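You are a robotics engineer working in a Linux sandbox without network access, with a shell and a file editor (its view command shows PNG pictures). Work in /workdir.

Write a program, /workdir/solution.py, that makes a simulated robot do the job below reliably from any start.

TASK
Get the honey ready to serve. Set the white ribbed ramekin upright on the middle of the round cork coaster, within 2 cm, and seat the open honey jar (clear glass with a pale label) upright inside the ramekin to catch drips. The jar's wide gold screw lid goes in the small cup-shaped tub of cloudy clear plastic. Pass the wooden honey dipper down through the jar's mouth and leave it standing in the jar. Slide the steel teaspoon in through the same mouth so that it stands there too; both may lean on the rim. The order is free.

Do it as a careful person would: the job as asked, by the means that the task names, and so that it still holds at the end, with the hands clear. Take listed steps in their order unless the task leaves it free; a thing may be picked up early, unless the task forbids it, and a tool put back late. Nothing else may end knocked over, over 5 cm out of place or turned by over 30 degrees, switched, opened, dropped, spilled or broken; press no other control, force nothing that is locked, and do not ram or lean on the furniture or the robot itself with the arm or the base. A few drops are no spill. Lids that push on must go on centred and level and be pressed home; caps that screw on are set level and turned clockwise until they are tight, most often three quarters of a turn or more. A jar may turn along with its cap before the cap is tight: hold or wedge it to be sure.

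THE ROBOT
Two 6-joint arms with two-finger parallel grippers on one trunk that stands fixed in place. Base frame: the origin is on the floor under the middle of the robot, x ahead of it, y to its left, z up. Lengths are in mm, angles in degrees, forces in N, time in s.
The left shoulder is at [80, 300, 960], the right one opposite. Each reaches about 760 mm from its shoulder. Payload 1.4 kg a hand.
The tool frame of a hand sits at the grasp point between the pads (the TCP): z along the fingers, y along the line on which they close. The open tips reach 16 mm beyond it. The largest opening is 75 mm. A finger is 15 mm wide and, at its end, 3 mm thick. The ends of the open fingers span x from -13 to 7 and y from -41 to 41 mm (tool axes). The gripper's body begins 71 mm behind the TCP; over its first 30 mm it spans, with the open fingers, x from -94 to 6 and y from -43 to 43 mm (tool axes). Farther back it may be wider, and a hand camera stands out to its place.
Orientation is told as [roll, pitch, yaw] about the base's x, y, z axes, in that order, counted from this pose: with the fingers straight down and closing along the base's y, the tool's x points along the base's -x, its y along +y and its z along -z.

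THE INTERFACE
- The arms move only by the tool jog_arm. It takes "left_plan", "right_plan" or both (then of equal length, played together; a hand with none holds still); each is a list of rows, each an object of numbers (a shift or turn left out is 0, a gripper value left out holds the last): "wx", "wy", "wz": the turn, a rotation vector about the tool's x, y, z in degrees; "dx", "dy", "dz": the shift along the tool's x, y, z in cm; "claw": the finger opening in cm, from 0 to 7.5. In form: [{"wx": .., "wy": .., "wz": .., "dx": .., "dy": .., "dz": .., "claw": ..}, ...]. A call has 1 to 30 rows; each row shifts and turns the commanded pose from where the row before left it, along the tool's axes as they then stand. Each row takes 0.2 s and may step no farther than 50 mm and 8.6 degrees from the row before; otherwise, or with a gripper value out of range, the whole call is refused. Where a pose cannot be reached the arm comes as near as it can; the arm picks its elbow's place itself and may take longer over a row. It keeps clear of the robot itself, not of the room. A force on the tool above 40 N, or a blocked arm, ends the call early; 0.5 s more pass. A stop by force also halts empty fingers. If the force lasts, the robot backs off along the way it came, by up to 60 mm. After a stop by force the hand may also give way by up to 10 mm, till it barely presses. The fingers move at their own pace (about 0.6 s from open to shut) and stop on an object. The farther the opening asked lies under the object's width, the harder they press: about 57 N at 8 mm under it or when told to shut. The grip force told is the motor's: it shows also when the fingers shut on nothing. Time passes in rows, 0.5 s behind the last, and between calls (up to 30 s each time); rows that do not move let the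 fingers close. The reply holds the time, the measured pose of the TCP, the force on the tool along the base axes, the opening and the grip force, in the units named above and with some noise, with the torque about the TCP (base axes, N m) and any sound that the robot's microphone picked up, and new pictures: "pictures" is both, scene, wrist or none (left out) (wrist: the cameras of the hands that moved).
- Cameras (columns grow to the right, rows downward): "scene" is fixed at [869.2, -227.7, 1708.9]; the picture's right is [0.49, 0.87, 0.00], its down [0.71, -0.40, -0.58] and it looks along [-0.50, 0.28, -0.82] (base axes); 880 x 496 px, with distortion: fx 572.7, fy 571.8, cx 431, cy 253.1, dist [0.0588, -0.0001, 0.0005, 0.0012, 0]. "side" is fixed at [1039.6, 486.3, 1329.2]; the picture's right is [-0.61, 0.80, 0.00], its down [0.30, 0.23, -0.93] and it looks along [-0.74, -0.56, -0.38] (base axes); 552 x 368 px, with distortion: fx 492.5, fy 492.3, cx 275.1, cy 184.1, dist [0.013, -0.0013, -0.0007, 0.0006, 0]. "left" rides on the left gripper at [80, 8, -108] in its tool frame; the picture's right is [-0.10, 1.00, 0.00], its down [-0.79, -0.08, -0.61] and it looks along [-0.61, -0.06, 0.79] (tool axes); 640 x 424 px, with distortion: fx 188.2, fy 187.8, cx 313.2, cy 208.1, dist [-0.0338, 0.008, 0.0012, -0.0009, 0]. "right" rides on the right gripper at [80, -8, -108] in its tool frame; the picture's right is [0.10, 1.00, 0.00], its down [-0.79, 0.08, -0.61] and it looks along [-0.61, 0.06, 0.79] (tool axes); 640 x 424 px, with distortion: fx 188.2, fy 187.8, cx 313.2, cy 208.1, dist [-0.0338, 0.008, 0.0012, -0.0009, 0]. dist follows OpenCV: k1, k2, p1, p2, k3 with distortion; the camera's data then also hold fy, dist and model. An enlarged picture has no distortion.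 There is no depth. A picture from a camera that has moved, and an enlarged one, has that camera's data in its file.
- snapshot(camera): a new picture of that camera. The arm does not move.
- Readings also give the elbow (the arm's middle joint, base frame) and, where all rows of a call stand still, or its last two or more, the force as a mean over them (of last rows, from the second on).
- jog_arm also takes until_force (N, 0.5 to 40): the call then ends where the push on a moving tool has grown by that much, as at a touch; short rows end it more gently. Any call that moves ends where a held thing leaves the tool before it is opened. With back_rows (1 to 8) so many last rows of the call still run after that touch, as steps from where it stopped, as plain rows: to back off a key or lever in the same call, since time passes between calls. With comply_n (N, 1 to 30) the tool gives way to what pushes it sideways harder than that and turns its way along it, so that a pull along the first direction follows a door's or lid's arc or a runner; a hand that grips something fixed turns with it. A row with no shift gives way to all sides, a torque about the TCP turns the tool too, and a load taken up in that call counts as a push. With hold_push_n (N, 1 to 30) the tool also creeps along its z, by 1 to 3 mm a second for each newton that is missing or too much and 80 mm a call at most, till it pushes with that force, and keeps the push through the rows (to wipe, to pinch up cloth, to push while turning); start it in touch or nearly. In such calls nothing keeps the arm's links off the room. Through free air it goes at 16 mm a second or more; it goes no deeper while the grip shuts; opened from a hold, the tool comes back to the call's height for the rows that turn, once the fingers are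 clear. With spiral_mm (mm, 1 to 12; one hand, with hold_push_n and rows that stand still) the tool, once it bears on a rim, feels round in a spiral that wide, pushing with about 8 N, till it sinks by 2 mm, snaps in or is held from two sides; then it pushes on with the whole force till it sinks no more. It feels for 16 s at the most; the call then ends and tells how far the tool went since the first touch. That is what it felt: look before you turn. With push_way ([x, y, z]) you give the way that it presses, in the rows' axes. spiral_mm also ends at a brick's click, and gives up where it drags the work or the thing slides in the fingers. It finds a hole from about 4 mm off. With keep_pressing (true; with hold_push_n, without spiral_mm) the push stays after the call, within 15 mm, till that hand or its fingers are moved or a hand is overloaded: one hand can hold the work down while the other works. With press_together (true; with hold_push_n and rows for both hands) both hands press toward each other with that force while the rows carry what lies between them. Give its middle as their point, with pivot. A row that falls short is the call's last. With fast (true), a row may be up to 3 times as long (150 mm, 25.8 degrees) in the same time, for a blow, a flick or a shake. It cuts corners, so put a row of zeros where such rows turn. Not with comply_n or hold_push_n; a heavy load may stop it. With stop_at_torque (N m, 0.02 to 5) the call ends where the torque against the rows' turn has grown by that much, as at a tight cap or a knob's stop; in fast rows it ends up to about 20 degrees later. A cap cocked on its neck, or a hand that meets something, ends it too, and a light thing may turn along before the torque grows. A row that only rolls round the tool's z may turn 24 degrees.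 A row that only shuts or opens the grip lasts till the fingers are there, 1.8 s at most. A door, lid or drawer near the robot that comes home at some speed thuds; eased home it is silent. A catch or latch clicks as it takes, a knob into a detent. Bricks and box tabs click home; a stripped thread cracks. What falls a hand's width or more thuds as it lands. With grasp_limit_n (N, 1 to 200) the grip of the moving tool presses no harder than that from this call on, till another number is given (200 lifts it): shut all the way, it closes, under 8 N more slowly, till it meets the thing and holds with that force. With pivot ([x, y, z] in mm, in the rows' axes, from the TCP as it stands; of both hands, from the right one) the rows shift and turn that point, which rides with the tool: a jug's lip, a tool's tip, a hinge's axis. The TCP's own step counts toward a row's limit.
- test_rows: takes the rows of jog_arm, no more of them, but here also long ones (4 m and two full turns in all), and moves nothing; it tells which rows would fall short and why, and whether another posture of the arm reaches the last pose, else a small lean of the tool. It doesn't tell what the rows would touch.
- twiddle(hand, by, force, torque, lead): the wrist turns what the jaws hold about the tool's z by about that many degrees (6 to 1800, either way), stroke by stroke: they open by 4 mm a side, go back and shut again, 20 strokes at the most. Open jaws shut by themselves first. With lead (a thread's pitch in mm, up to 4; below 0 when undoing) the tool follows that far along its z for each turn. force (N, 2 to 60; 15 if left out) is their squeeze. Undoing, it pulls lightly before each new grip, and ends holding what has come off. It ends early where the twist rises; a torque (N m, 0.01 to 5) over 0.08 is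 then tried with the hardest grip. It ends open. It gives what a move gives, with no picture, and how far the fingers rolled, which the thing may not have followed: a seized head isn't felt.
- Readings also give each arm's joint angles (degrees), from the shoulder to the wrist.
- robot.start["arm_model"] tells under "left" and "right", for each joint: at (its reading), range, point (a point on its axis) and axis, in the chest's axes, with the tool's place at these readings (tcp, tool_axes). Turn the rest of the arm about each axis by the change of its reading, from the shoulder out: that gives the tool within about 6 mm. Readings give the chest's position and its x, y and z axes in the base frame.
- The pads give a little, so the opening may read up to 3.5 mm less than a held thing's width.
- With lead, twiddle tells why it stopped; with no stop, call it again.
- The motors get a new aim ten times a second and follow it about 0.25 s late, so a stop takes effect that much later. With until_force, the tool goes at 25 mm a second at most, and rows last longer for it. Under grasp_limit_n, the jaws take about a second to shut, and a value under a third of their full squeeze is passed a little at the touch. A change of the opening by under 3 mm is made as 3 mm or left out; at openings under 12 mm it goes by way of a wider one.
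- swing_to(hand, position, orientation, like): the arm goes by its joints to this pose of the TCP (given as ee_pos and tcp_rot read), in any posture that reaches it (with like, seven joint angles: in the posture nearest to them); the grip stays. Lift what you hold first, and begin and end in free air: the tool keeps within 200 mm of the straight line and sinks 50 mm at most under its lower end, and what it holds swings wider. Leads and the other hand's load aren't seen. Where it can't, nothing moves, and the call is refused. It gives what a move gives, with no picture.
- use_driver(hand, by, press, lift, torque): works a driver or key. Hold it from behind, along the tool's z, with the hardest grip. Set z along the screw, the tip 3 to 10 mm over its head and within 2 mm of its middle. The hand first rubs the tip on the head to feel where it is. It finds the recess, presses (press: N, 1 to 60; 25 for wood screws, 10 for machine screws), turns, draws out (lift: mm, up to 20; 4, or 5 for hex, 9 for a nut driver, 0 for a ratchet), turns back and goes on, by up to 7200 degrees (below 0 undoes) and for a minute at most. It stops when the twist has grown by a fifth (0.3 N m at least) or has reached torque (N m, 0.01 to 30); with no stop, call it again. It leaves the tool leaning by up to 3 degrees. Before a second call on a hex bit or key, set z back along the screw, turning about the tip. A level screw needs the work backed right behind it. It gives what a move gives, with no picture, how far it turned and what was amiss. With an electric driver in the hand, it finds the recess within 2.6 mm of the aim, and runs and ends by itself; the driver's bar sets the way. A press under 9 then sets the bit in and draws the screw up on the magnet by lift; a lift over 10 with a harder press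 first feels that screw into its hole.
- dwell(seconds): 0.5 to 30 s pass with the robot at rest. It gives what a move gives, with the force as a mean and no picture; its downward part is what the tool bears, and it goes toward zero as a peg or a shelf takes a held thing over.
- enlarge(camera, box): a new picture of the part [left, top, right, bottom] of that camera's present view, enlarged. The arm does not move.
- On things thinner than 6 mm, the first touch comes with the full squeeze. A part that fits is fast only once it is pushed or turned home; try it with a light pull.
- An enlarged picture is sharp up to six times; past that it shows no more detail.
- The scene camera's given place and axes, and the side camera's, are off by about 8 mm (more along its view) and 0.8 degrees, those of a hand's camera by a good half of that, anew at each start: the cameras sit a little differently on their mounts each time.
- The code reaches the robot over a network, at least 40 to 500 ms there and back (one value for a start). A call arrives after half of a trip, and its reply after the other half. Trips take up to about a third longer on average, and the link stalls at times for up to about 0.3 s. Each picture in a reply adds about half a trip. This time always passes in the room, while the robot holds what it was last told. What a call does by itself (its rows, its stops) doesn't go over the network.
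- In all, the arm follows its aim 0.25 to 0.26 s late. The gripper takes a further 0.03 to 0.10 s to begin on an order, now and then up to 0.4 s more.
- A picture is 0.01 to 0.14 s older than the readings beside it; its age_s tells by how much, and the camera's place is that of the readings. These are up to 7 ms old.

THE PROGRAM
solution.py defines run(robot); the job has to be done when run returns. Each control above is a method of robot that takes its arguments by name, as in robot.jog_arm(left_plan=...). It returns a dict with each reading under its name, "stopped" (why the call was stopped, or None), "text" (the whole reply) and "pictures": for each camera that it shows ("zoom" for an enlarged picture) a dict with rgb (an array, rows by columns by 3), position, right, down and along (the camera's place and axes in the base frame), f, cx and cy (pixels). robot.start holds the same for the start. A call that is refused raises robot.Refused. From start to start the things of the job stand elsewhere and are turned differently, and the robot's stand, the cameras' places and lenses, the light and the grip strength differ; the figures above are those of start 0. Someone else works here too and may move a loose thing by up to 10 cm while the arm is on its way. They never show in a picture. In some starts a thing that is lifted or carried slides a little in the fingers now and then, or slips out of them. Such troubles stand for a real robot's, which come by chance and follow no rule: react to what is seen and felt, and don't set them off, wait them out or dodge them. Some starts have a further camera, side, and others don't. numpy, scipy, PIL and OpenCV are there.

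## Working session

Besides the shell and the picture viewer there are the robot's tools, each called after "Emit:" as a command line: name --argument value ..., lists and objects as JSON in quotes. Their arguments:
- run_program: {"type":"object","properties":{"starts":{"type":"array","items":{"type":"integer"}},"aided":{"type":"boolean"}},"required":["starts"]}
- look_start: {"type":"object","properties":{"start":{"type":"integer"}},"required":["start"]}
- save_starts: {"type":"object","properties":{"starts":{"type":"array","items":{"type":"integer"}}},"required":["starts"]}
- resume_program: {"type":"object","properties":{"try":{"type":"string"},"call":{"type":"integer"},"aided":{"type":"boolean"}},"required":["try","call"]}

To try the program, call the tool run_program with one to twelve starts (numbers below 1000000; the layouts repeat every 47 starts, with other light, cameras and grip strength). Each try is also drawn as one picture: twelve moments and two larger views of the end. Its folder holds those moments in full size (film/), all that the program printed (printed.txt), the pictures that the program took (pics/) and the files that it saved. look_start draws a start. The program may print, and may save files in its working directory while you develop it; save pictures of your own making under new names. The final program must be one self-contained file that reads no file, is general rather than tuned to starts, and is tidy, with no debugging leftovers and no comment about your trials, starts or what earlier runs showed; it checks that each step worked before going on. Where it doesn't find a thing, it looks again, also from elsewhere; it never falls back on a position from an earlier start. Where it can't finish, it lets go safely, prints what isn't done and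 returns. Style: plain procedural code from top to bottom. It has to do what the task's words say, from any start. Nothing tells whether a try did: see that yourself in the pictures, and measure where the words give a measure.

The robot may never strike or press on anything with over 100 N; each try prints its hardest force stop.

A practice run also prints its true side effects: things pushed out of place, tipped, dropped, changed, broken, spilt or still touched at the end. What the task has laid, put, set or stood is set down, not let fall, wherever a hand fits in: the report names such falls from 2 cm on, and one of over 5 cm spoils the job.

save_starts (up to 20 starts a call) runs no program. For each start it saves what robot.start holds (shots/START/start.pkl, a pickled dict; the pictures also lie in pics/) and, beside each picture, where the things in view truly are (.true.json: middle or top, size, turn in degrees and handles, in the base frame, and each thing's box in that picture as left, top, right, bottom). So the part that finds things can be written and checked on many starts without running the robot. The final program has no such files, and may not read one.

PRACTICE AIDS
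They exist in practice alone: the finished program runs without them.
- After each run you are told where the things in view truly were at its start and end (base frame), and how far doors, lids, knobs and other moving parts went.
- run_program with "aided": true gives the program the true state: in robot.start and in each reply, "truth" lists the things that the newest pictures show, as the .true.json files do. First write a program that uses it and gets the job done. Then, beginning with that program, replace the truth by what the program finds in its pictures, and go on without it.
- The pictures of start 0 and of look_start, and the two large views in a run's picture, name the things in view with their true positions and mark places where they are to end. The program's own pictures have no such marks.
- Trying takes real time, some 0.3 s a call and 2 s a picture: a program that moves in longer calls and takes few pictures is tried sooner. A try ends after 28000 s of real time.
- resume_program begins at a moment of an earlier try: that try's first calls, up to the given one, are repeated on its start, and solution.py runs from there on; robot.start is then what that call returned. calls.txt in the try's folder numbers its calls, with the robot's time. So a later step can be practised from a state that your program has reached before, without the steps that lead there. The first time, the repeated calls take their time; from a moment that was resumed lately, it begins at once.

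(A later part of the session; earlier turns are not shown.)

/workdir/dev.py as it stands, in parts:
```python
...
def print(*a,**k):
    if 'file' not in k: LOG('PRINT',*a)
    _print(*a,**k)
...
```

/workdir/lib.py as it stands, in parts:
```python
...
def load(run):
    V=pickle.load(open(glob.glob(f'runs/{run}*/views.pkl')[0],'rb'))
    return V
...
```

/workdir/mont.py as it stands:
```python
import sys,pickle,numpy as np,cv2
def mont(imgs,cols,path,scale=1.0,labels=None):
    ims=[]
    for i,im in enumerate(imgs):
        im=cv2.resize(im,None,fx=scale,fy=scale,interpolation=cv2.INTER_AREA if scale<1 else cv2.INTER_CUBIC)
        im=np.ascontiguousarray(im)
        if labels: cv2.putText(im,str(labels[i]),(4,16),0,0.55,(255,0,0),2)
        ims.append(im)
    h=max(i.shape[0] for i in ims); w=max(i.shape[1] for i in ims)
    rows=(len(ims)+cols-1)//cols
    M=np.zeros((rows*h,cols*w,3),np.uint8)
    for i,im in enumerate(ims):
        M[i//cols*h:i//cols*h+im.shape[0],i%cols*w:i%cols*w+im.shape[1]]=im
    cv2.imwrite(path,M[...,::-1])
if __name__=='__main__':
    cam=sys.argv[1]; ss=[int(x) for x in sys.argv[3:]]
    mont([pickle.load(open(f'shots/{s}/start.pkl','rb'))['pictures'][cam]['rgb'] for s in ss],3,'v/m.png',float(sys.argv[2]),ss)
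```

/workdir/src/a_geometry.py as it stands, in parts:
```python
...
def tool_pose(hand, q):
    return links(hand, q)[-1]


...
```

```bash
cd /workdir && cat src/i_handling.py src/j_job.py dev.py lib.py t6.py
```

```text
# ---------------------------------------------------------------- picking up and putting down

NOSE = {name: [0, 0, 60 * (name in UTENSILS), 1] for name in INTO}  # the part that goes in first
JAR_INSIDE = np.array([(4, 32), (62, 32), (78, 25.5), (84, 24), (96, 24), (99, 60)]).T  # height and radius
UTENSIL_BALLS = {
    'dipper': np.array([(0, 0, z, r) for r, z in WALLS['dipper'][:-2]] + [(0, 0, z, 4) for z in (-46, -14, 3)]),
    'spoon': np.array([(x, side * r, z, 1) for x, (r, z) in zip(SPOON_ARCH, WALLS['spoon']) for side in (-1, 1)]
                      + [(2, 0, 38, 4), (3, 0, 48, 4), (1, 0, 58, 4)]),
}


def holds(job, hand):
    return job.held is not None and HELD_WIDTH[job.held][0] < job.reply[hand + '_width'] < HELD_WIDTH[job.held][1]


def tip_height(pose, opening):
    """Height of the lowest fingertip corner above the counter."""
    return apply(pose, np.array([(x, y * opening / 2, 16) for x in (-8, 6) for y in (-1, 1)]))[:, 2].min() - COUNTER


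def see_in_hand(job, hand):
    """Makes sure that the thing is still held; the hand's own camera tells how a utensil sits in the fingers."""
    if not holds(job, hand):
        raise Mishap(f'the {job.held} is not in the fingers')
    if job.held in UTENSILS:
        pose = tool(job, hand)
        view = take_view(job, hand, surroundings(job.held, pose @ job.in_hand, 40))
        seen, score = refine([view], job.held, pose @ job.in_hand, [5, 1.5, 3, 5, 10, 3], 12, 3, 0.004, pose @ shift(FINGERTIPS))
        if score > 0.4:
            job.in_hand = inverse(pose) @ seen


def pick_up(job, step):
    name, hand = step.name, step.hand
    set_fingers(job, hand, OPENING[name])
    for _ in range(3):
        travel(job, hand, job.places[name] @ step.grasp @ shift(0, 0, -BACK))
        moved = look_at(job, hand, name, 40)
        if moved is None:
            job.empty.append((name, job.places[name][:3, 3]))
            forget(job, name)
        if moved is None or moved > 25:
            raise Mishap(f'the {name} is no longer where it was')
        if moved < 8:
            break
    goal = job.places[name] @ step.grasp
    if name in ('ramekin', 'jar'):
        settle(job, hand, goal @ shift(0, 0, -35), 2.5)
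        settle(job, hand, goal, 2.0, slack=2.5)
    else:  # flat things are taken with the fingertips on the counter
        goal = shift(-UP * tip_height(goal, OPENING[name])) @ goal
        settle(job, hand, shift(UP * 22) @ goal, 1.5, FINGERTIPS)
        if touch_down(job, hand, goal, FINGERTIPS) > 8:
            raise Mishap(f'the fingers met something above the {name}')
    set_fingers(job, hand, 0, GRIP_FORCE[name])
    job.held, job.taken_at = name, tool(job, hand)
    job.in_hand = inverse(job.taken_at) @ job.places[name]
    if not holds(job, hand):
        raise Mishap(f'the fingers missed the {name}')
    settle(job, hand, shift(UP * LIFT) @ job.taken_at, 6)
    see_in_hand(job, hand)


def let_go(job, hand, opening):
    """Eases off, opens the fingers and backs away."""
    glide(job, hand, shift(UP * -3) @ tool(job, hand))
    if job.held in job.places:
        put_on_map(job, job.held, tool(job, hand) @ job.in_hand)
    job.held = None
    for _ in range(3):
        width = set_fingers(job, hand, opening)
        if width > opening - 4:
            break
        set_fingers(job, hand, max(width - 4, 0), 5)  # caught inside a rim
        settle(job, hand, shift(UP * 12) @ tool(job, hand), 5)
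    settle(job, hand, tool(job, hand) @ shift(0, 0, -BACK), 10)


def set_down(job, hand, goal):
    """Puts the held thing on the counter, with the hand in this pose."""
    name = job.held
    travel(job, hand, shift(UP * LIFT) @ goal)
    touch_down(job, hand, goal)
    let_go(job, hand, OPENING[name])
    put_on_map(job, name, on_counter(name, *job.places[name][:2, 3], heading(job.places[name][:3, Z]) * (name in UTENSILS)))


def line_up(job, hand):
    """Corrects where the held thing hangs from how the fixed cameras see it over its destination. Returns by how much."""
    name, seat = job.held, INTO[job.held]
    pose, views = tool(job, hand) @ job.in_hand, []
    for camera in fixed_cameras(job):
        view = take_view(job, camera, np.concatenate([surroundings(name, pose, 25), surroundings(seat, job.places[seat], 25)]))
        there, score = spot(view and without(view, name, pose), seat, job.places[seat], 12)
        if score > 0.55 * SHOWS[seat]:
            views.append({**view, 'pose': shift((job.places[seat] - there)[:3, 3]) @ view['pose']})
    if not views:
        raise Mishap(f'the {seat} is no longer where it was')
    seen, score = refine(views, name, pose, [6, 6, 1.2 * len(views), 3, 3, 3], 12, 3, 0.005)
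    if score < 0.25:
        raise Mishap(f'the {name} does not show over the {seat}')
    job.in_hand = inverse(tool(job, hand)) @ seen
    return length((seen - pose)[:3] @ NOSE[name])


def way_in(job, hand):
    """The pose in which to let the held thing go at its destination, and the slope of the way to it."""
    name, held = job.held, inverse(job.in_hand)
    poses, extra = goals(job, name, hand)
    cost = goal_cost(job, hand, name, poses, held[None])[:, 0] + extra
    if cost.min() >= NO_WAY:
        raise Mishap(f'the {name} cannot be brought to its place as it is held')
    pose = poses[cost.argmin()]
    if name not in UTENSILS:
        return pose, UP
    tip, balls = shift(pose[:3] @ [0, 0, 70, 1]), UTENSIL_BALLS[name]
    others = ('counter', *(other for other in job.places if other == name or other not in UTENSILS))
    spread = np.array([10, 10, 0, 4, 4, 15, 6, 6] if name == 'spoon' else [3, 3, 0, 2, 2, 5, 3, 3])

    def path(v):
        return tip @ twist(v[..., :6]) @ inverse(tip) @ pose, pose[:3, Z] / pose[2, Z] + (v[..., [6, 7, 2]] - v[..., :3]) / 70

    def score(v, _):
        end, way = path(v)
        poses = shift(np.linspace(0, 100, 14)[:, None, None] * way) @ end
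        p = apply(inverse(job.places['jar']) @ poses, balls[:, :3])
        wall = (np.interp(p[..., 2], *JAR_INSIDE) - length(p[..., :2]) - balls[:, 3]).min((0, 2))
        other = clearance(job, poses, balls, others).min(0)
        awkward = reach_cost(job, hand, name, end @ held, HOVER[name])
        return -8 * np.exp(-wall / 3) - 4 * np.exp(-other / 3) - awkward / 5 - 0.1 * length(v / (spread + 1e-6)) ** 2

    return path(climb(score, spread, 10, 2))


def deliver(job, hand):
    """Brings the held thing to its destination and lets it go there."""
    name = job.held
    end, way = way_in(job, hand)
    above = shift(way * HOVER[name]) @ end
    travel(job, hand, shift(UP * 6) @ above @ inverse(job.in_hand))
    for _ in range(4):
        see_in_hand(job, hand)
        for _ in range(3):
            settle(job, hand, above @ inverse(job.in_hand), 2, job.in_hand[:3] @ NOSE[name])
            if line_up(job, hand) < 3:
                break
        goal, nose = end @ inverse(job.in_hand), job.in_hand[:3] @ NOSE[name]
        if name == 'lid':
            settle(job, hand, goal, 1.5, nose, 2.5)
            break
        settle(job, hand, above @ inverse(job.in_hand), 1.2, nose)
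        height = touch_down(job, hand, goal, nose, way)
        see_in_hand(job, hand)
        if height < 10 and length(((tool(job, hand) @ job.in_hand - end) @ NOSE[name])[:3]) < 18:
            break
        glide(job, hand, shift(way * HOVER[name]) @ goal)
    else:
        raise Mishap(f'the {name} does not go all the way down')
    let_go(job, hand, OPENING[name])
    job.done.add(name)


def recover(job, hand):
    """After a mishap: what is still held goes back where it was taken from, and the hand gets clear."""
    if holds(job, hand):
        set_down(job, hand, job.taken_at)
        return
    if job.held:
        forget(job, job.held)
        set_fingers(job, hand, OPENING[job.held])
        job.held = None
    if clearance(job, tool(job, hand), hand_balls(job.reply[hand + '_width'])) < 30:
        glide(job, hand, tool(job, hand) @ shift(0, 0, -BACK))


# ---------------------------------------------------------------- the job

ORDER = ('lid', 'ramekin', 'jar', 'dipper', 'spoon')
SECTORS = [(hand, np.array([x, SIDE[hand] * y, COUNTER])) for x, y in ((520, 250), (620, 60), (430, 60)) for hand in SIDE]
MOST_TURNS = 7  # for one thing


def new_job(robot):
    job = SimpleNamespace(robot=robot, reply=robot.start, arm={}, places={}, done=set(), empty=[], overviews=[], known_counter=None,
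                          held=None, in_hand=None, taken_at=None, mark={}, marks=[], sightings=[],
                          joint_error={hand: np.zeros(6) for hand in SIDE}, finger_shift={hand: np.zeros(3) for hand in SIDE})
    job.mount = {camera: (inverse(read_pose(robot.start, camera)) if camera in SIDE else np.eye(4)) @ stated_pose(picture)
                 for camera, picture in robot.start['pictures'].items()}
    job.camera_error = {camera: np.zeros(6) for camera in job.mount}
    return job


def get_ready(job):
    """Draws the arms back, finds the things, and calibrates cameras and arms on them."""
    for hand in SIDE:
        restart_command(job, hand)
        pose = tool(job, hand)
        glide(job, hand, shift(-35, 0, max(COUNTER + 100 - pose[2, 3], 0)) @ pose, 25)
        park(job, hand)
    job.overviews = [take_view(job, camera, WORK_AREA) for camera in fixed_cameras(job)]
    for name in SHOWS:
        search(job, name, job.overviews[:1])
    for view in job.overviews[1:]:
        sight_all(job, view, 30)
    centre = np.mean([pose[:3, 3] for pose in job.places.values()] or [[*(WORK_LOW + WORK_HIGH) / 2, COUNTER]], axis=0)
    for hand in SIDE:
        look_round(job, hand, centre + [0, 30 * SIDE[hand], 0])
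    survey(job)
    footprints = [thing_balls(name, pose)[:, :2] for name, pose in job.places.items()]
    job.known_counter = ConvexHull(np.concatenate(footprints)).equations if footprints else None


def is_ready(job, name):
    """Whether a thing's destination is in its own final place."""
    return INTO[name] in (job.done if INTO[name] in INTO else job.places)


def survey(job):
    """With the arms parked, checks that each thing is where the map has it, and looks for those that are not."""
    job.overviews = [take_view(job, camera, WORK_AREA) for camera in fixed_cameras(job)]
    for name in ('coaster', 'tub', *ORDER):
        if name in job.done:
            if is_ready(job, name) and is_home(job, name):
                continue
            forget(job, name)
        elif name in job.places and any(look_at(job, camera, name, 25) is not None for camera in fixed_cameras(job)):
            continue
        if not search(job, name, job.overviews) and name not in job.places and name in INTO:
            if is_ready(job, name) and is_home(job, name):
                job.done.add(name)
    for hand, target in SECTORS:
        if len(job.places) < len(SHOWS):
            look_round(job, hand, target)


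def next_step(job, turns):
    """A plan for the first thing that can be moved on; one that keeps failing waits for the others."""
    for name in sorted(ORDER, key=lambda name: turns[name] // 4):
        if name in job.places and name not in job.done and is_ready(job, name) and turns[name] < MOST_TURNS:
            step = plan(job, name)
            if step.cost < NO_WAY:
                turns[name] += 1
                return step
    return None


def carry_out(job, step):
    try:
        pick_up(job, step)
        if step.stop is None:
            deliver(job, step.hand)
        else:
            set_down(job, step.hand, step.stop @ step.held)
    except Mishap as mishap:
        print(f'Trying again: {mishap}.')
        recover(job, step.hand)
    park(job, step.hand)


def run(robot):
    job, turns = new_job(robot), dict.fromkeys(ORDER, 0)
    get_ready(job)
    while step := next_step(job, turns):
        carry_out(job, step)
        survey(job)
    for name in ORDER:
        if name not in job.done:
            print(f'Not done: the {name} is not at the {INTO[name]}.')


# ======== dev wrapper (never part of the final program)
import pickle, time, traceback
np.set_printoptions(precision=1, suppress=True, linewidth=200)
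TN={'ramekin':'ramekin','coaster':'coaster','jar':'honey jar','lid':'lid','tub':'clear plastic tub','dipper':'honey dipper','spoon':'teaspoon'}
DEV=SimpleNamespace(f=None,truth={},job=None,n=0,calls=0,views=[],t0=time.time(),depth=0)
def LOG(*a):
    if DEV.f is None: DEV.f=open('log.txt','w')
    t=DEV.job.reply.get('time_s',0) if DEV.job else 0
    print(f'[{DEV.calls:3d} {t:4.0f}]',*[round(float(x),2) if isinstance(x,(float,np.floating)) else x for x in a],file=DEV.f,flush=True)
def _truth(r):
    for o in r.get('truth') or []:
        for n in TN:
            if o['name']==TN[n] and 'centre' in o and 'size' in o: DEV.truth[n]=o
def TRUE(n): return np.array(DEV.truth[n]['centre']) if n in DEV.truth else np.full(3,np.nan)
def ERR(n,pose): return middle(n,pose)-TRUE(n)
class _Robot:
    def __init__(s,robot): s.r=robot; s.start=robot.start; s.Refused=robot.Refused; _truth(robot.start)
    def __getattr__(s,k):
        def call(**a):
            r=getattr(s.r,k)(**a); DEV.calls+=1; _truth(r)
            if k=='enlarge': DEV.pic=r['pictures']['zoom']
            if 'out of reach' in r.get('text',''): LOG('REACH',[l[-60:] for l in r['text'].split('\n') if 'out of reach' in l])
            if r.get('stopped'): LOG('STOPPED',r['stopped'])
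            if 'ound' in r.get('text','') or 'thud' in r.get('text',''): LOG('SOUND',[l for l in r['text'].split('\n') if 'ound' in l or 'thud' in l][:2])
            return r
        return call
def wrap(name,after=None,before=None):
    f=globals()[name]
    def g(*a,**k):
        if a and isinstance(a[0],SimpleNamespace): DEV.job=a[0]
        b=before(*a,**k) if before else None
        r=f(*a,**k)
        if after:
            try: after(r,b,*a,**k)
            except Exception as e: LOG('logfail',name,repr(e))
        return r
    globals()[name]=g
def _view(r,b,job,camera,points,box=None):
    if r is None: return
    import inspect
    who=[f.function for f in inspect.stack()[2:6] if f.function!='g'][0]
    DEV.views.append(dict(call=DEV.calls,who=who,camera=camera,pose=r['pose'].copy(),q=r['q'],target=np.mean(points,axis=0),
        jpg=cv2.imencode('.png',DEV.pic['rgb'])[1],f=DEV.pic['f'],cx=DEV.pic['cx'],cy=DEV.pic['cy'],clear=np.packbits(r['clear']>0.5),
        places={n:p.copy() for n,p in job.places.items()},held=job.held,in_hand=job.in_hand,tools={h:tool(job,h) for h in SIDE},
        width={h:job.reply[h+'_width'] for h in SIDE},truth=dict(DEV.truth),done=set(job.done)))
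wrap('take_view',_view)
def _map(job): return ' '.join(f"{n[:3]}{ERR(n,p)[:2]}" for n,p in job.places.items())
wrap('search',lambda r,b,job,name,views:LOG('search',name,views[0]['camera'],r,DEV.spots[-1:],ERR(name,job.places[name]) if r else ''))
wrap('look_round',lambda r,b,job,hand,t:LOG('look_round',hand,'je',job.joint_error[hand],'fs',job.finger_shift[hand],'n',sum(s[0]==hand for s in job.sightings),_map(job)))
wrap('look_at',lambda r,b,job,camera,name,*a:LOG('look_at',camera,name,DEV.spots[-1],'moved',r,'err',ERR(name,job.places[name])))
wrap('plan',lambda r,b,job,name:LOG('PLAN',name,r.hand,'cost',r.cost,'tilt',angle_between((job.places[name]@r.grasp)[:3,Z],-UP),'held',r.held[:3,3],'stop',None if r.stop is None else r.stop[:2,3]))
wrap('settle',lambda r,b,job,hand,goal,within=1.5,point=(0,0,0),slack=4:LOG(' settle',DEV.calls-b,'miss',shortfall(job,hand,goal,point),'trim',job.arm[hand].trim[1:4]),lambda *a,**k:DEV.calls)
wrap('touch_down',lambda r,b,job,hand,goal,point=(0,0,0),way=UP:LOG(' touch',DEV.calls-b,'at',r,'miss',shortfall(job,hand,goal,point),'F',np.array(job.reply[hand+'_contact_force'])),lambda *a,**k:DEV.calls)
wrap('set_fingers',lambda r,b,job,hand,o,force=200:LOG(' fingers',o,'->',r,job.reply[hand+'_grip_force']))
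def _held(job,hand):
    P=tool(job,hand)@job.in_hand; n=job.held
    return 'err',ERR(n,P),'tilt',angle_between(P[:3,Z],UP),DEV.truth.get(n,{}).get('tilt'),'w',job.reply[hand+'_width']
DEV.score=0
def _sc(r,b,*a,**k): DEV.score=r[1]
wrap('refine',_sc)
def _spot(r,b,view,name,*a): DEV.spots.append(f'{name[:3]}{r[1]:.2f}')
DEV.spots=[]; wrap('spot',_spot)
wrap('see_in_hand',lambda r,b,job,hand:LOG(' in_hand',DEV.score,'change',untwist(inverse(b)@job.in_hand),*_held(job,hand)) if job.held in UTENSILS else None,lambda job,hand:job.in_hand.copy())
def _lu(r,b,job,hand):
    P=tool(job,hand)@job.in_hand; n=job.held
    LOG(' line_up',r,'score',DEV.score,*DEV.spots[-len(fixed_cameras(job)):],'relerr',ERR(n,P)-ERR(INTO[n],job.places[INTO[n]]),'tilt',angle_between(P[:3,Z],UP),DEV.truth.get(n,{}).get('tilt'))
wrap('line_up',_lu)
wrap('is_home',lambda r,b,job,n:LOG('home',n,r,DEV.score,'relerr',ERR(n,job.places[n])-ERR(INTO[n],job.places[INTO[n]]) if r else '','true rel',TRUE(n)-TRUE(INTO[n]),DEV.truth.get(n,{}).get('tilt')))
_print=print
def print(*a,**k):
    if 'file' not in k: LOG('PRINT',*a)
    _print(*a,**k)
wrap('way_in',lambda r,b,job,hand:LOG(' way_in tip',r[0][:3]@[0,0,70*(job.held in UTENSILS),1]-job.places[INTO[job.held]][:3,3],'axis',r[0][:3,Z]*100,'way',r[1]*100))
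DEV.q=[]
wrap('drive',lambda r,b,job,hand,path:DEV.q.append((DEV.calls,hand,job.held,job.arm[hand].aim.copy(),job.arm[hand].lead.copy(),job.arm[hand].trim.copy(),joint_angles(hand,read_pose(job.reply,hand)),len(path))))
def _trim(r,b,job,hand,goal,point,gain):
    if gain==0.5: DEV.steps.append(shortfall(job,hand,goal,point)[:2].round(1).tolist()+[round((tool(job,hand)[2]@[*point,1])-900,1)])
wrap('trim',_trim); DEV.steps=[]
wrap('touch_down',lambda *a,**k:LOG('   steps',str(np.array(DEV.steps).tolist()).replace(',','')),lambda *a,**k:DEV.steps.clear())
_run=run
def run(robot):
    try: _run(_Robot(robot))
    except Exception: LOG(traceback.format_exc()); print('EXC',traceback.format_exc().strip().split('\n')[-1])
    finally:
        LOG('END real',time.time()-DEV.t0,'pics',len(DEV.views)); pickle.dump(DEV.views,open('views.pkl','wb')); pickle.dump(DEV.q,open('q.pkl','wb'))
import pickle,json,glob,time,sys
for f in sorted(glob.glob('/workdir/src/[a-z]_*.py')): exec(compile(open(f).read(),f,'exec'))
from mont import mont
np.set_printoptions(precision=2,suppress=True,linewidth=200)
TN={'ramekin':'ramekin','coaster':'coaster','jar':'honey jar','lid':'lid','tub':'clear plastic tub','dipper':'honey dipper','spoon':'teaspoon'}
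def nominal(p):
    T=shift(p['position']); T[:3,:3]=Rotation.from_matrix(np.array([p['right'],p['down'],p['along']]).T).as_matrix(); return T
def undist(p):
    if 'dist' not in p: return p
    K=np.array([[p['f'],0,p['cx']],[0,p['fy'],p['cy']],[0,0,1]]); K2=K.copy(); K2[1,1]=p['f']
    q=dict(p); q['rgb']=cv2.undistort(p['rgb'],K,np.array(p['dist']),None,K2); del q['dist']; return q
def tru(things,n):
    o=[o for o in things if o['name']==TN[n] and 'centre' in o and 'size' in o]
    return on_counter(n,*o[0]['centre'][:2],o[0]['yaw']) if o else None
def draw(im,view,name,pose,col=(255,0,0),r=1):
    eye=inverse(pose)[:3]@view['pose'][:,3]
    if name!='spoon': pose=pose@spin(Z,np.degrees(np.arctan2(eye[1],eye[0])))
    for u,v in zip(*pixels(view,pose,outline(name,length(eye[:2]))[0])):
        if abs(u)<5e3 and abs(v)<5e3: cv2.circle(im,(int(round(u)),int(round(v))),r,col,-1)
    return im
def load(run):
    V=pickle.load(open(glob.glob(f'runs/{run}*/views.pkl')[0],'rb'))
    return V
def mkview(d):
    rgb=cv2.imdecode(d['jpg'],1); v=make_view({'rgb':rgb,'f':d['f'],'cx':d['cx'],'cy':d['cy']},d['pose'],d['target'])
    v['clear']=np.unpackbits(d['clear'])[:rgb.shape[0]*rgb.shape[1]].reshape(rgb.shape[:2]).astype(np.float32); v.update(camera=d['camera'],q=d['q']); return v
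def show(ds,cols=3,scale=0.6,marks=True,path='v/m.png'):
    ims=[];lab=[]
    for d in ds:
        v=mkview(d); im=v['rgb'].astype(np.uint8).copy()
        if marks:
            im[v['clear']<0.5]=im[v['clear']<0.5]*0.8+[0,0,50]
            for n,p in d['places'].items():
                if n!=d['held']: draw(im,v,n,p,(0,200,0))
            if d['held']:
                h=min(SIDE,key=lambda h:length((d['tools'][h]-shift(550,0,950))[:3,3])); draw(im,v,d['held'],d['tools'][h]@d['in_hand'])
        s=scale*640/max(im.shape[:2]); ims.append(cv2.resize(im,None,fx=s,fy=s,interpolation=cv2.INTER_AREA)); lab.append(f"{d['call']} {d['who']} {d['camera']}")
    mont(ims,cols,path,1.0,lab)
from lib import *
from scipy.spatial import ConvexHull
def layout(s):
    th=[o for f in glob.glob(f'shots/{s}/pics/*.true.json') for o in json.load(open(f))['things']]
    return {n:tru(th,n) for n in TN if tru(th,n) is not None}
if __name__=='__main__':
  for s in range(int(sys.argv[1]),int(sys.argv[2])):
    job=SimpleNamespace(places=layout(s),held=None); t0=time.time()
    job.known_counter=ConvexHull(np.concatenate([thing_balls(n,p)[:,:2] for n,p in job.places.items()])).equations
    v={'pose':shift(550,0,2000)@spin(Y,180),'lens':np.array([[100,0,100],[0,100,100],[0,0,1.]]),'bare':np.ones((200,200),np.float32)}; job.overviews=[v]
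    line=f'{s:2d} '
    for n in ('lid','ramekin','jar','dipper','spoon'):
        if n not in job.places: line+=f'{n[:3]} ?|'; continue
        for k in range(3):
            p=plan(job,n); T=job.places[n]@p.grasp
            line+=f"{n[:3]} {p.hand[0]} {p.cost:.0f} t{angle_between(T[:3,Z],-UP):.0f}"+(f" a{angle_between(p.held[:3,Z],UP):.0f} b{np.degrees(np.arcsin(abs(T[2,Y]))):.0f}" if n in UTENSILS else '')+('>' if p.stop is not None else '|')
            if p.stop is None: break
            job.places[n]=p.stop
        if n in UTENSILS: del job.places[n]
        else: job.places[n]=shift(job.places[INTO[n]][:3,3]+UP*FLOOR[INTO[n]])
    print(line,f'{time.time()-t0:.0f}s',flush=True)
```

```bash
cd /workdir && ls runs | tail -30 && for s in 0 5 7 9; do echo == $s; grep -n "STOPPED\|PRINT\|SOUND\|PLAN" runs/022_start$s/log.txt | cut -c1-170 | head -24; done; ls runs/022_start5
```

```text
013_start2
013_start3
013_start4
013_start6
013_start7
013_start9
014_start0
014_start1
014_start2
015_start14
015_start23
015_start24
015_start26
015_start29
015_start39
015_start43
015_start46
016_start0
016_start7
017_start0
017_start7
018_start0
019_start0
019_start9
020_start9
021_start9
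022_start0
022_start5
022_start7
022_start9
== 0
17:[ 40   50] PLAN lid left cost 0.39 tilt 44.0 held [-6.   0.  17.7] stop None
45:[ 88  100] PLAN lid left cost 1.14 tilt 36.0 held [-6.   0.  18.5] stop [490. 150.]
55:[103  127] PRINT Trying again: the fingers missed the lid.
64:[116  135] PLAN lid left cost 1.16 tilt 36.0 held [-6.   0.  18.5] stop [490. 150.]
74:[133  160] PRINT Trying again: the fingers missed the lid.
83:[147  169] PLAN lid left cost 1.18 tilt 36.0 held [-6.   0.  18.5] stop [490. 150.]
93:[164  195] PRINT Trying again: the fingers missed the lid.
102:[177  203] PLAN ramekin left cost 10002.51 tilt 45.0 held [  0. -41.  39.] stop [490. 150.]
103:[177  203] PLAN lid left cost 1.19 tilt 40.0 held [-6.   0.  18.1] stop [490. 150.]
113:[192  228] PRINT Trying again: the fingers missed the lid.
122:[206  236] PLAN ramekin left cost 10002.51 tilt 45.0 held [  0. -41.  39.] stop [490. 150.]
123:[206  236] PLAN lid left cost 1.22 tilt 40.0 held [-6.   0.  18.1] stop [490. 150.]
133:[222  261] PRINT Trying again: the fingers missed the lid.
142:[236  270] PLAN ramekin left cost 10002.51 tilt 45.0 held [  0. -41.  39.] stop [490. 150.]
143:[236  270] PLAN lid left cost 1.24 tilt 40.0 held [-6.   0.  18.1] stop [490. 150.]
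153:[253  297] PRINT Trying again: the fingers missed the lid.
162:[267  305] PLAN ramekin left cost 10002.49 tilt 45.0 held [ 0. 41. 39.] stop [520. 120.]
163:[267  305] PRINT Not done: the lid is not at the tub.
164:[267  305] PRINT Not done: the ramekin is not at the coaster.
165:[267  305] PRINT Not done: the jar is not at the ramekin.
166:[267  305] PRINT Not done: the dipper is not at the jar.
167:[267  305] PRINT Not done: the spoon is not at the jar.
== 5
17:[ 40   50] PLAN lid left cost 0.03 tilt 36.0 held [-6.   0.  18.5] stop None
44:[ 87   94] PLAN ramekin right cost 0.28 tilt 48.0 held [  0. -41.  39.] stop None
72:[139  146] PLAN jar right cost 0.04 tilt 60.0 held [ 0.   0.  92.2] stop None
81:[151  172] STOPPED stopped in row 8 (right hand): the held thing left the tool; the commanded pose is now the measured one
82:[151  175] PRINT Trying again: the right arm stopped: stopped in row 8 (right hand): the held thing left the tool; the commanded pose is now the measured one.
118:[314  328] PRINT Not done: the jar is not at the ramekin.
119:[314  328] PRINT Not done: the dipper is not at the jar.
120:[314  328] PRINT Not done: the spoon is not at the jar.
== 7
17:[ 40   48] PLAN lid left cost 0.03 tilt 36.0 held [-6.   0.  18.5] stop None
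45:[ 86   92] PLAN lid left cost 7.55 tilt 40.0 held [-6.   0.  18.1] stop None
54:[101  116] PRINT Trying again: the fingers met something above the lid.
62:[113  122] PLAN lid left cost 7.56 tilt 40.0 held [-6.   0.  18.1] stop None
70:[126  143] PRINT Trying again: the fingers missed the lid.
79:[139  151] PLAN lid left cost 7.56 tilt 40.0 held [-6.   0.  18.1] stop None
89:[155  174] PRINT Trying again: the fingers missed the lid.
98:[168  182] PLAN ramekin left cost 10002.06 tilt 45.0 held [ 0. 41. 39.] stop [460. 180.]
99:[168  182] PLAN lid left cost 7.56 tilt 40.0 held [-6.   0.  18.1] stop None
109:[184  205] PRINT Trying again: the fingers missed the lid.
118:[197  213] PLAN ramekin right cost 10001.94 tilt 45.0 held [ 0. 41. 39.] stop [460. 150.]
119:[197  213] PLAN lid left cost 7.56 tilt 40.0 held [-6.   0.  18.1] stop None
129:[214  238] PRINT Trying again: the fingers missed the lid.
138:[227  246] PLAN ramekin right cost 10001.85 tilt 45.0 held [ 0. 41. 39.] stop [460. 150.]
139:[227  246] PLAN lid left cost 7.56 tilt 40.0 held [-6.   0.  18.1] stop None
147:[241  270] PRINT Trying again: the fingers missed the lid.
156:[254  278] PLAN ramekin right cost 10001.85 tilt 45.0 held [ 0. 41. 39.] stop [460. 150.]
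157:[254  278] PRINT Not done: the lid is not at the tub.
158:[254  278] PRINT Not done: the ramekin is not at the coaster.
159:[254  278] PRINT Not done: the jar is not at the ramekin.
160:[254  278] PRINT Not done: the dipper is not at the jar.
161:[254  278] PRINT Not done: the spoon is not at the jar.
== 9
17:[ 40   52] PLAN lid left cost 0.39 tilt 44.0 held [-6.   0.  17.7] stop None
44:[ 86   98] PLAN ramekin right cost 0.1 tilt 48.0 held [  0. -41.  39.] stop None
72:[141  155] PLAN jar right cost 0.03 tilt 60.0 held [ 0.   0.  92.2] stop None
100:[198  217] PLAN dipper right cost 2.73 tilt 15.5 held [-10.7  -1.5 -46.9] stop None
132:[275  306] PLAN spoon left cost 6.99 tilt 20.0 held [ -7.8   0.  -49.1] stop [460. 150.]
156:[326  366] PLAN spoon left cost 4.1 tilt 10.0 held [ -8.3   0.  -47.1] stop None
184:[394  461] PRINT Trying again: the left arm cannot reach there.
199:[430  494] PLAN spoon left cost 4.67 tilt 20.0 held [ -7.8   0.  -49.1] stop None
232:[526  622] PRINT Trying again: the left arm cannot reach there.
247:[561  652] PLAN spoon left cost 2.96 tilt 20.0 held [ -7.8   0.  -49.1] stop None
calls.txt
film
film.png
log.txt
pics
printed.txt
q.pkl
solution.py
views.pkl
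```

```bash
cd /workdir && grep -l "left the tool" runs/*/log.txt runs/*/calls.txt runs/*/printed.txt 2>/dev/null; grep -n -B12 -A3 "left the tool" runs/022_start5/log.txt | cut -c1-200 | head -60; tail -5 runs/022_start5/calls.txt | cut -c1-300
```

```text
runs/017_start7/log.txt
runs/022_start5/log.txt
runs/017_start7/printed.txt
runs/022_start5/printed.txt
69-[137  146] look_at scene jar jar0.61 moved 0.92 err [ 7.8 -0.3  0. ]
70-[138  146] look_at scene dipper dip0.89 moved 0.81 err [ 7.7  2.4 -3.7]
71-[139  146] look_at scene spoon spo0.83 moved 0.41 err [ 7.   0.4 -0. ]
72-[139  146] PLAN jar right cost 0.04 tilt 60.0 held [ 0.   0.  92.2] stop None
73-[140  157]  fingers 75 -> 74.9 0.1
74-[142  162]  settle 1 miss [1.8 1.1 4. ] trim [0. 0. 0.]
75-[143  162] look_at right jar jar0.43 moved 4.43 err [8.1 0.3 0. ]
76-[145  165]  settle 2 miss [-0.6  0.5  1.2] trim [-0.1 -0.2 -0.1]
77-[146  166]  settle 1 miss [ 0.4  1.1 -0. ] trim [-0.1 -0.2 -0.1]
78-[147  168]  fingers 0 -> 52.8 32.7
79-[150  172]  settle 3 miss [ 1.1  0.6 -0. ] trim [-0.5 -1.4 -1.2]
80-[150  172]  way_in tip [0. 0. 8.] axis [  0.   0. 100.] way [  0.   0. 100.]
81:[151  172] STOPPED stopped in row 8 (right hand): the held thing left the tool; the commanded pose is now the measured one
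82:[151  175] PRINT Trying again: the right arm stopped: stopped in row 8 (right hand): the held thing left the tool; the commanded pose is now the measured one.
83-[152  176]  fingers 75 -> 74.9 0.0
84-[157  182] look_at scene coaster coa0.92 moved 0.81 err [ 6.5 -0.1  0. ]
85-[158  182] look_at scene tub tub0.20 moved None err [ 6.1 -0.6 -0. ]
310 324.1 s enlarge
311 324.4 s enlarge
312 324.8 s enlarge
313 328.0 s jog_arm
314 328.9 s swing_to
```

```bash
cd /workdir && cat runs/022_start5/printed.txt | cut -c1-400 | head -30; grep -n -B10 -A3 "left the tool" runs/017_start7/log.txt | cut -c1-200 | head -30; grep -n " 15[0-3] " runs/022_start5/calls.txt; sed -n 146,154p runs/022_start5/calls.txt
```

```text
Trying again: the right arm stopped: stopped in row 8 (right hand): the held thing left the tool; the commanded pose is now the measured one.
Not done: the jar is not at the ramekin.
Not done: the dipper is not at the jar.
Not done: the spoon is not at the jar.
28-[ 59   85] PLAN ramekin right cost 0.0 tilt 45.0 held [  0. -41.  39.] stop None
29-[ 60   86]  fingers 34 -> 33.8 0.1
30-[ 62   91]  settle 1 miss [ 0.2 -0.2 -0.8] trim [0. 0. 0.]
31-[ 63   91] look_at right ramekin moved 2.24 err [ 0.3 -0.2 -0. ]
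32-[ 65   94]  settle 2 miss [-0.5 -0.4  0.9] trim [ 0.2 -0.6 -0.2]
33-[ 66   95]  settle 1 miss [0.3 0.  0. ] trim [ 0.2 -0.6 -0.2]
34-[ 67   96]  fingers 0 -> 6.7 51.4
35-[ 69   98]  settle 2 miss [2.8 0.5 2.1] trim [-0.9 -1.  -1.3]
36-[ 70   98]  in_hand 0.36 change [-2.5  0.1  4.3  2.1  2.4 -0.1] err [ 2.4 -0.6 -0.6] tilt 3.64 1 w 6.7
37-[ 70   98]  way_in tip [0. 0. 6.] axis [  0.   0. 100.] way [  0.   0. 100.]
38:[ 71   98] STOPPED stopped in row 8 (right hand): the held thing left the tool; the commanded pose is now the measured one
39-[ 71  101] Traceback (most recent call last):
40-  File "solution.py", line 1147, in run
41-    try: _run(_Robot(robot))
--
52-  File "solution.py", line 481, in swing
53-    drive(job, hand, np.array(path[1:]))
54-    ~~~~~^^^^^^^^^^^^^^^^^^^^^^^^^^^^^^^
55-  File "solution.py", line 1114, in g
56-    r=f(*a,**k)
57-  File "solution.py", line 466, in drive
58-    jog(job, hand, rows[i:i + 30])
59-    ~~~^^^^^^^^^^^^^^^^^^^^^^^^^^^
60-  File "solution.py", line 450, in jog
61-    raise Mishap(f'the {hand} arm stopped: {trouble}')
62:<run_path>.Mishap: the right arm stopped: stopped in row 8 (right hand): the held thing left the tool; the commanded pose is now the measured one
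63-
64-[ 71  101] END real 124.78 pics 22
146 166.1 s jog_arm
147 168.5 s jog_arm
148 169.8 s jog_arm
149 170.6 s jog_arm
150 171.5 s jog_arm
151 174.9 s jog_arm
152 176.3 s jog_arm
153 181.5 s jog_arm
154 182.3 s swing_to
```

View /workdir/runs/022_start5/film.png

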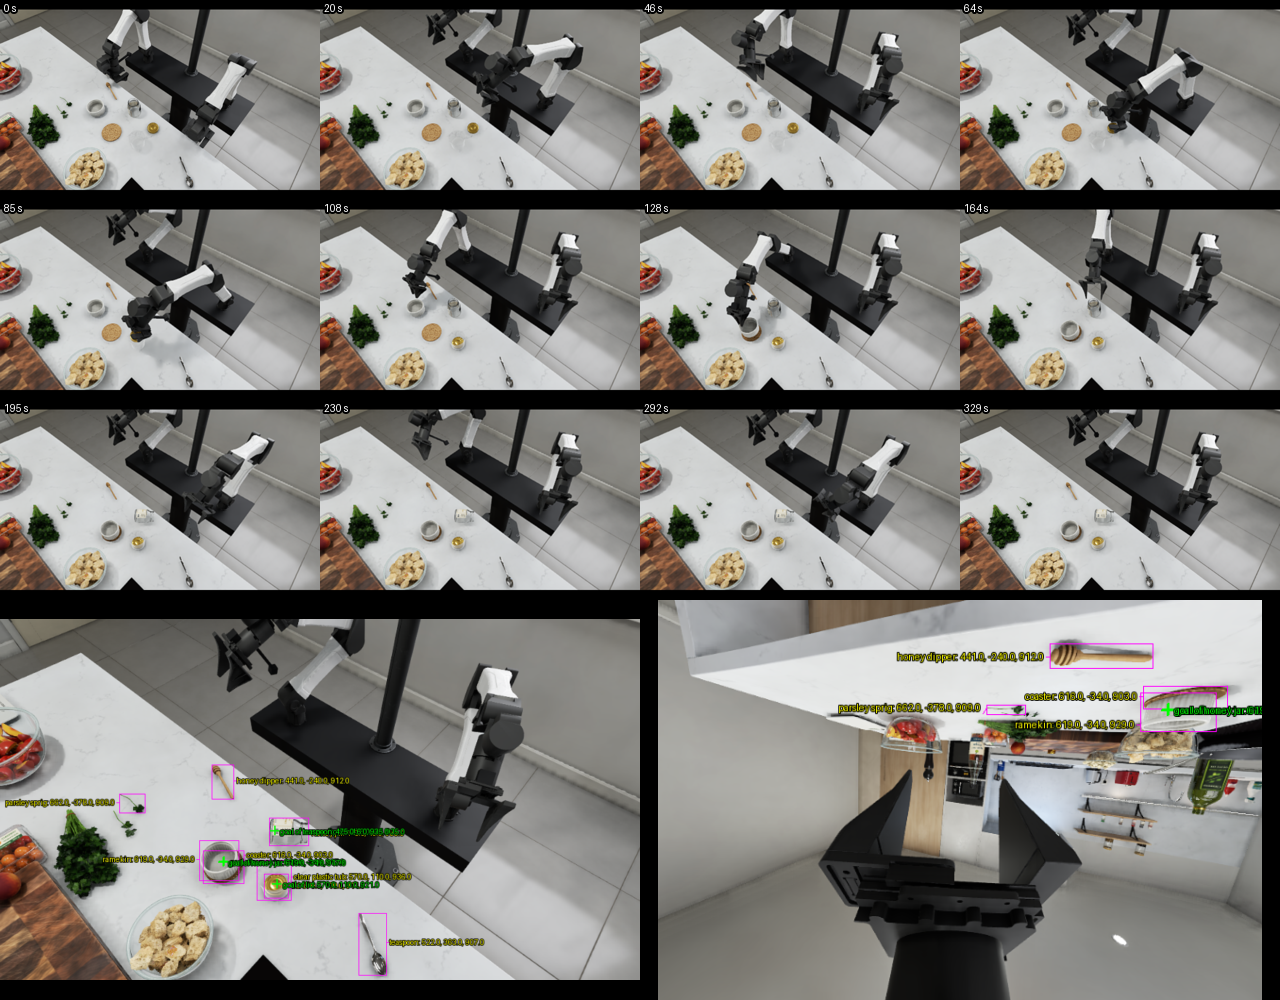

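```bash
cd /workdir && cat > t8.py <<'E'
from lib import *
for run,call in (('022_start5',143),('017_start7',70)):
    V=load(run); d=[d for d in V if d['call']<=call][-1]; Q=pickle.load(open(glob.glob(f'runs/{run}*/q.pkl')[0],'rb')) if glob.glob(f'runs/{run}*/q.pkl') else None
    print(run,d['call'],d['who'],{n:p[:3,3] for n,p in d['places'].items()}); print('tool',d['tools']['right'][:3,3])
    if Q:
        for q in Q:
            if 146<=q[0]<=153: print(q[0],q[1],q[2],tool_pose(q[1],q[6])[:3,3],q[7])
        after=[d for d in V if d['call']>151][0]; print({n:(o['centre'],o.get('tilt'),o.get('yaw')) for n,o in after['truth'].items()})
        print(V[-1]['truth']['jar'])
E
python t8.py; ls runs/022_start5/film
```

```text
022_start5 143 look_at {'coaster': array([623.42, -33.43, 900.  ]), 'dipper': array([ 448.71, -237.62,  908.3 ]), 'lid': array([576.86, 110.53, 902.1 ]), 'ramekin': array([626.5, -32.9, 906. ]), 'jar': array([459.82, -33.27, 900.  ]), 'spoon': array([529.  , 363.36, 907.  ]), 'tub': array([577.02, 110.17, 900.  ])}
tool [ 419.43  -62.37 1015.7 ]
146 right None [456.5 -34.9 987.9] 4
148 right jar [451.5 -38.2 998.6] 3
149 right jar [ 452.4  -37.2 1006.6] 1
150 right jar [ 455.1  -35.  1013.1] 1
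153 right None [ 268.3 -374.  1092. ] 22
{'ramekin': ([619.0, -34.0, 929.0], 0, 76.0), 'coaster': ([616.0, -34.0, 903.0], 0, 129.0), 'jar': ([448.0, 40.0, 935.0], 90, 38.0), 'lid': ([570.0, 110.0, 911.0], 0, -83.0), 'tub': ([570.0, 110.0, 936.0], 0, 72.0), 'dipper': ([441.0, -240.0, 912.0], 0, -108.0), 'spoon': ([522.0, 363.0, 907.0], 0, 57.0)}
{'name': 'honey jar', 'centre': [448.0, 40.0, 935.0], 'size': [70.0, 70.0, 96.0], 'yaw': 38.0, 'tilt': 90, 'foot_top_z': [885.0, 985.0]}
017_start7 70 see_in_hand {'coaster': array([603.22, -12.4 , 900.  ]), 'dipper': array([456.24, -78.11, 908.3 ]), 'lid': array([551.79, 124.57, 981.  ]), 'ramekin': array([ 554.33, -200.17,  900.  ]), 'jar': array([419.61,  12.49, 900.  ]), 'spoon': array([454.77, 341.21, 907.  ]), 'tub': array([551.99, 125.13, 900.  ])}
tool [ 557.18 -240.96  962.72]
00_0s.png
01_20s.png
02_46s.png
03_64s.png
04_85s.png
05_108s.png
06_128s.png
07_164s.png
08_195s.png
09_230s.png
10_292s.png
11_329s.pngTraceback (most recent call last):
  File "/workdir/t8.py", line 8, in <module>
    after=[d for d in V if d['call']>151][0]; print({n:(o['centre'],o.get('tilt'),o.get('yaw')) for n,o in after['truth'].items()})
          ~~~~~~~~~~~~~~~~~~~~~~~~~~~~~~~^^^
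IndexError: list index out of range
```

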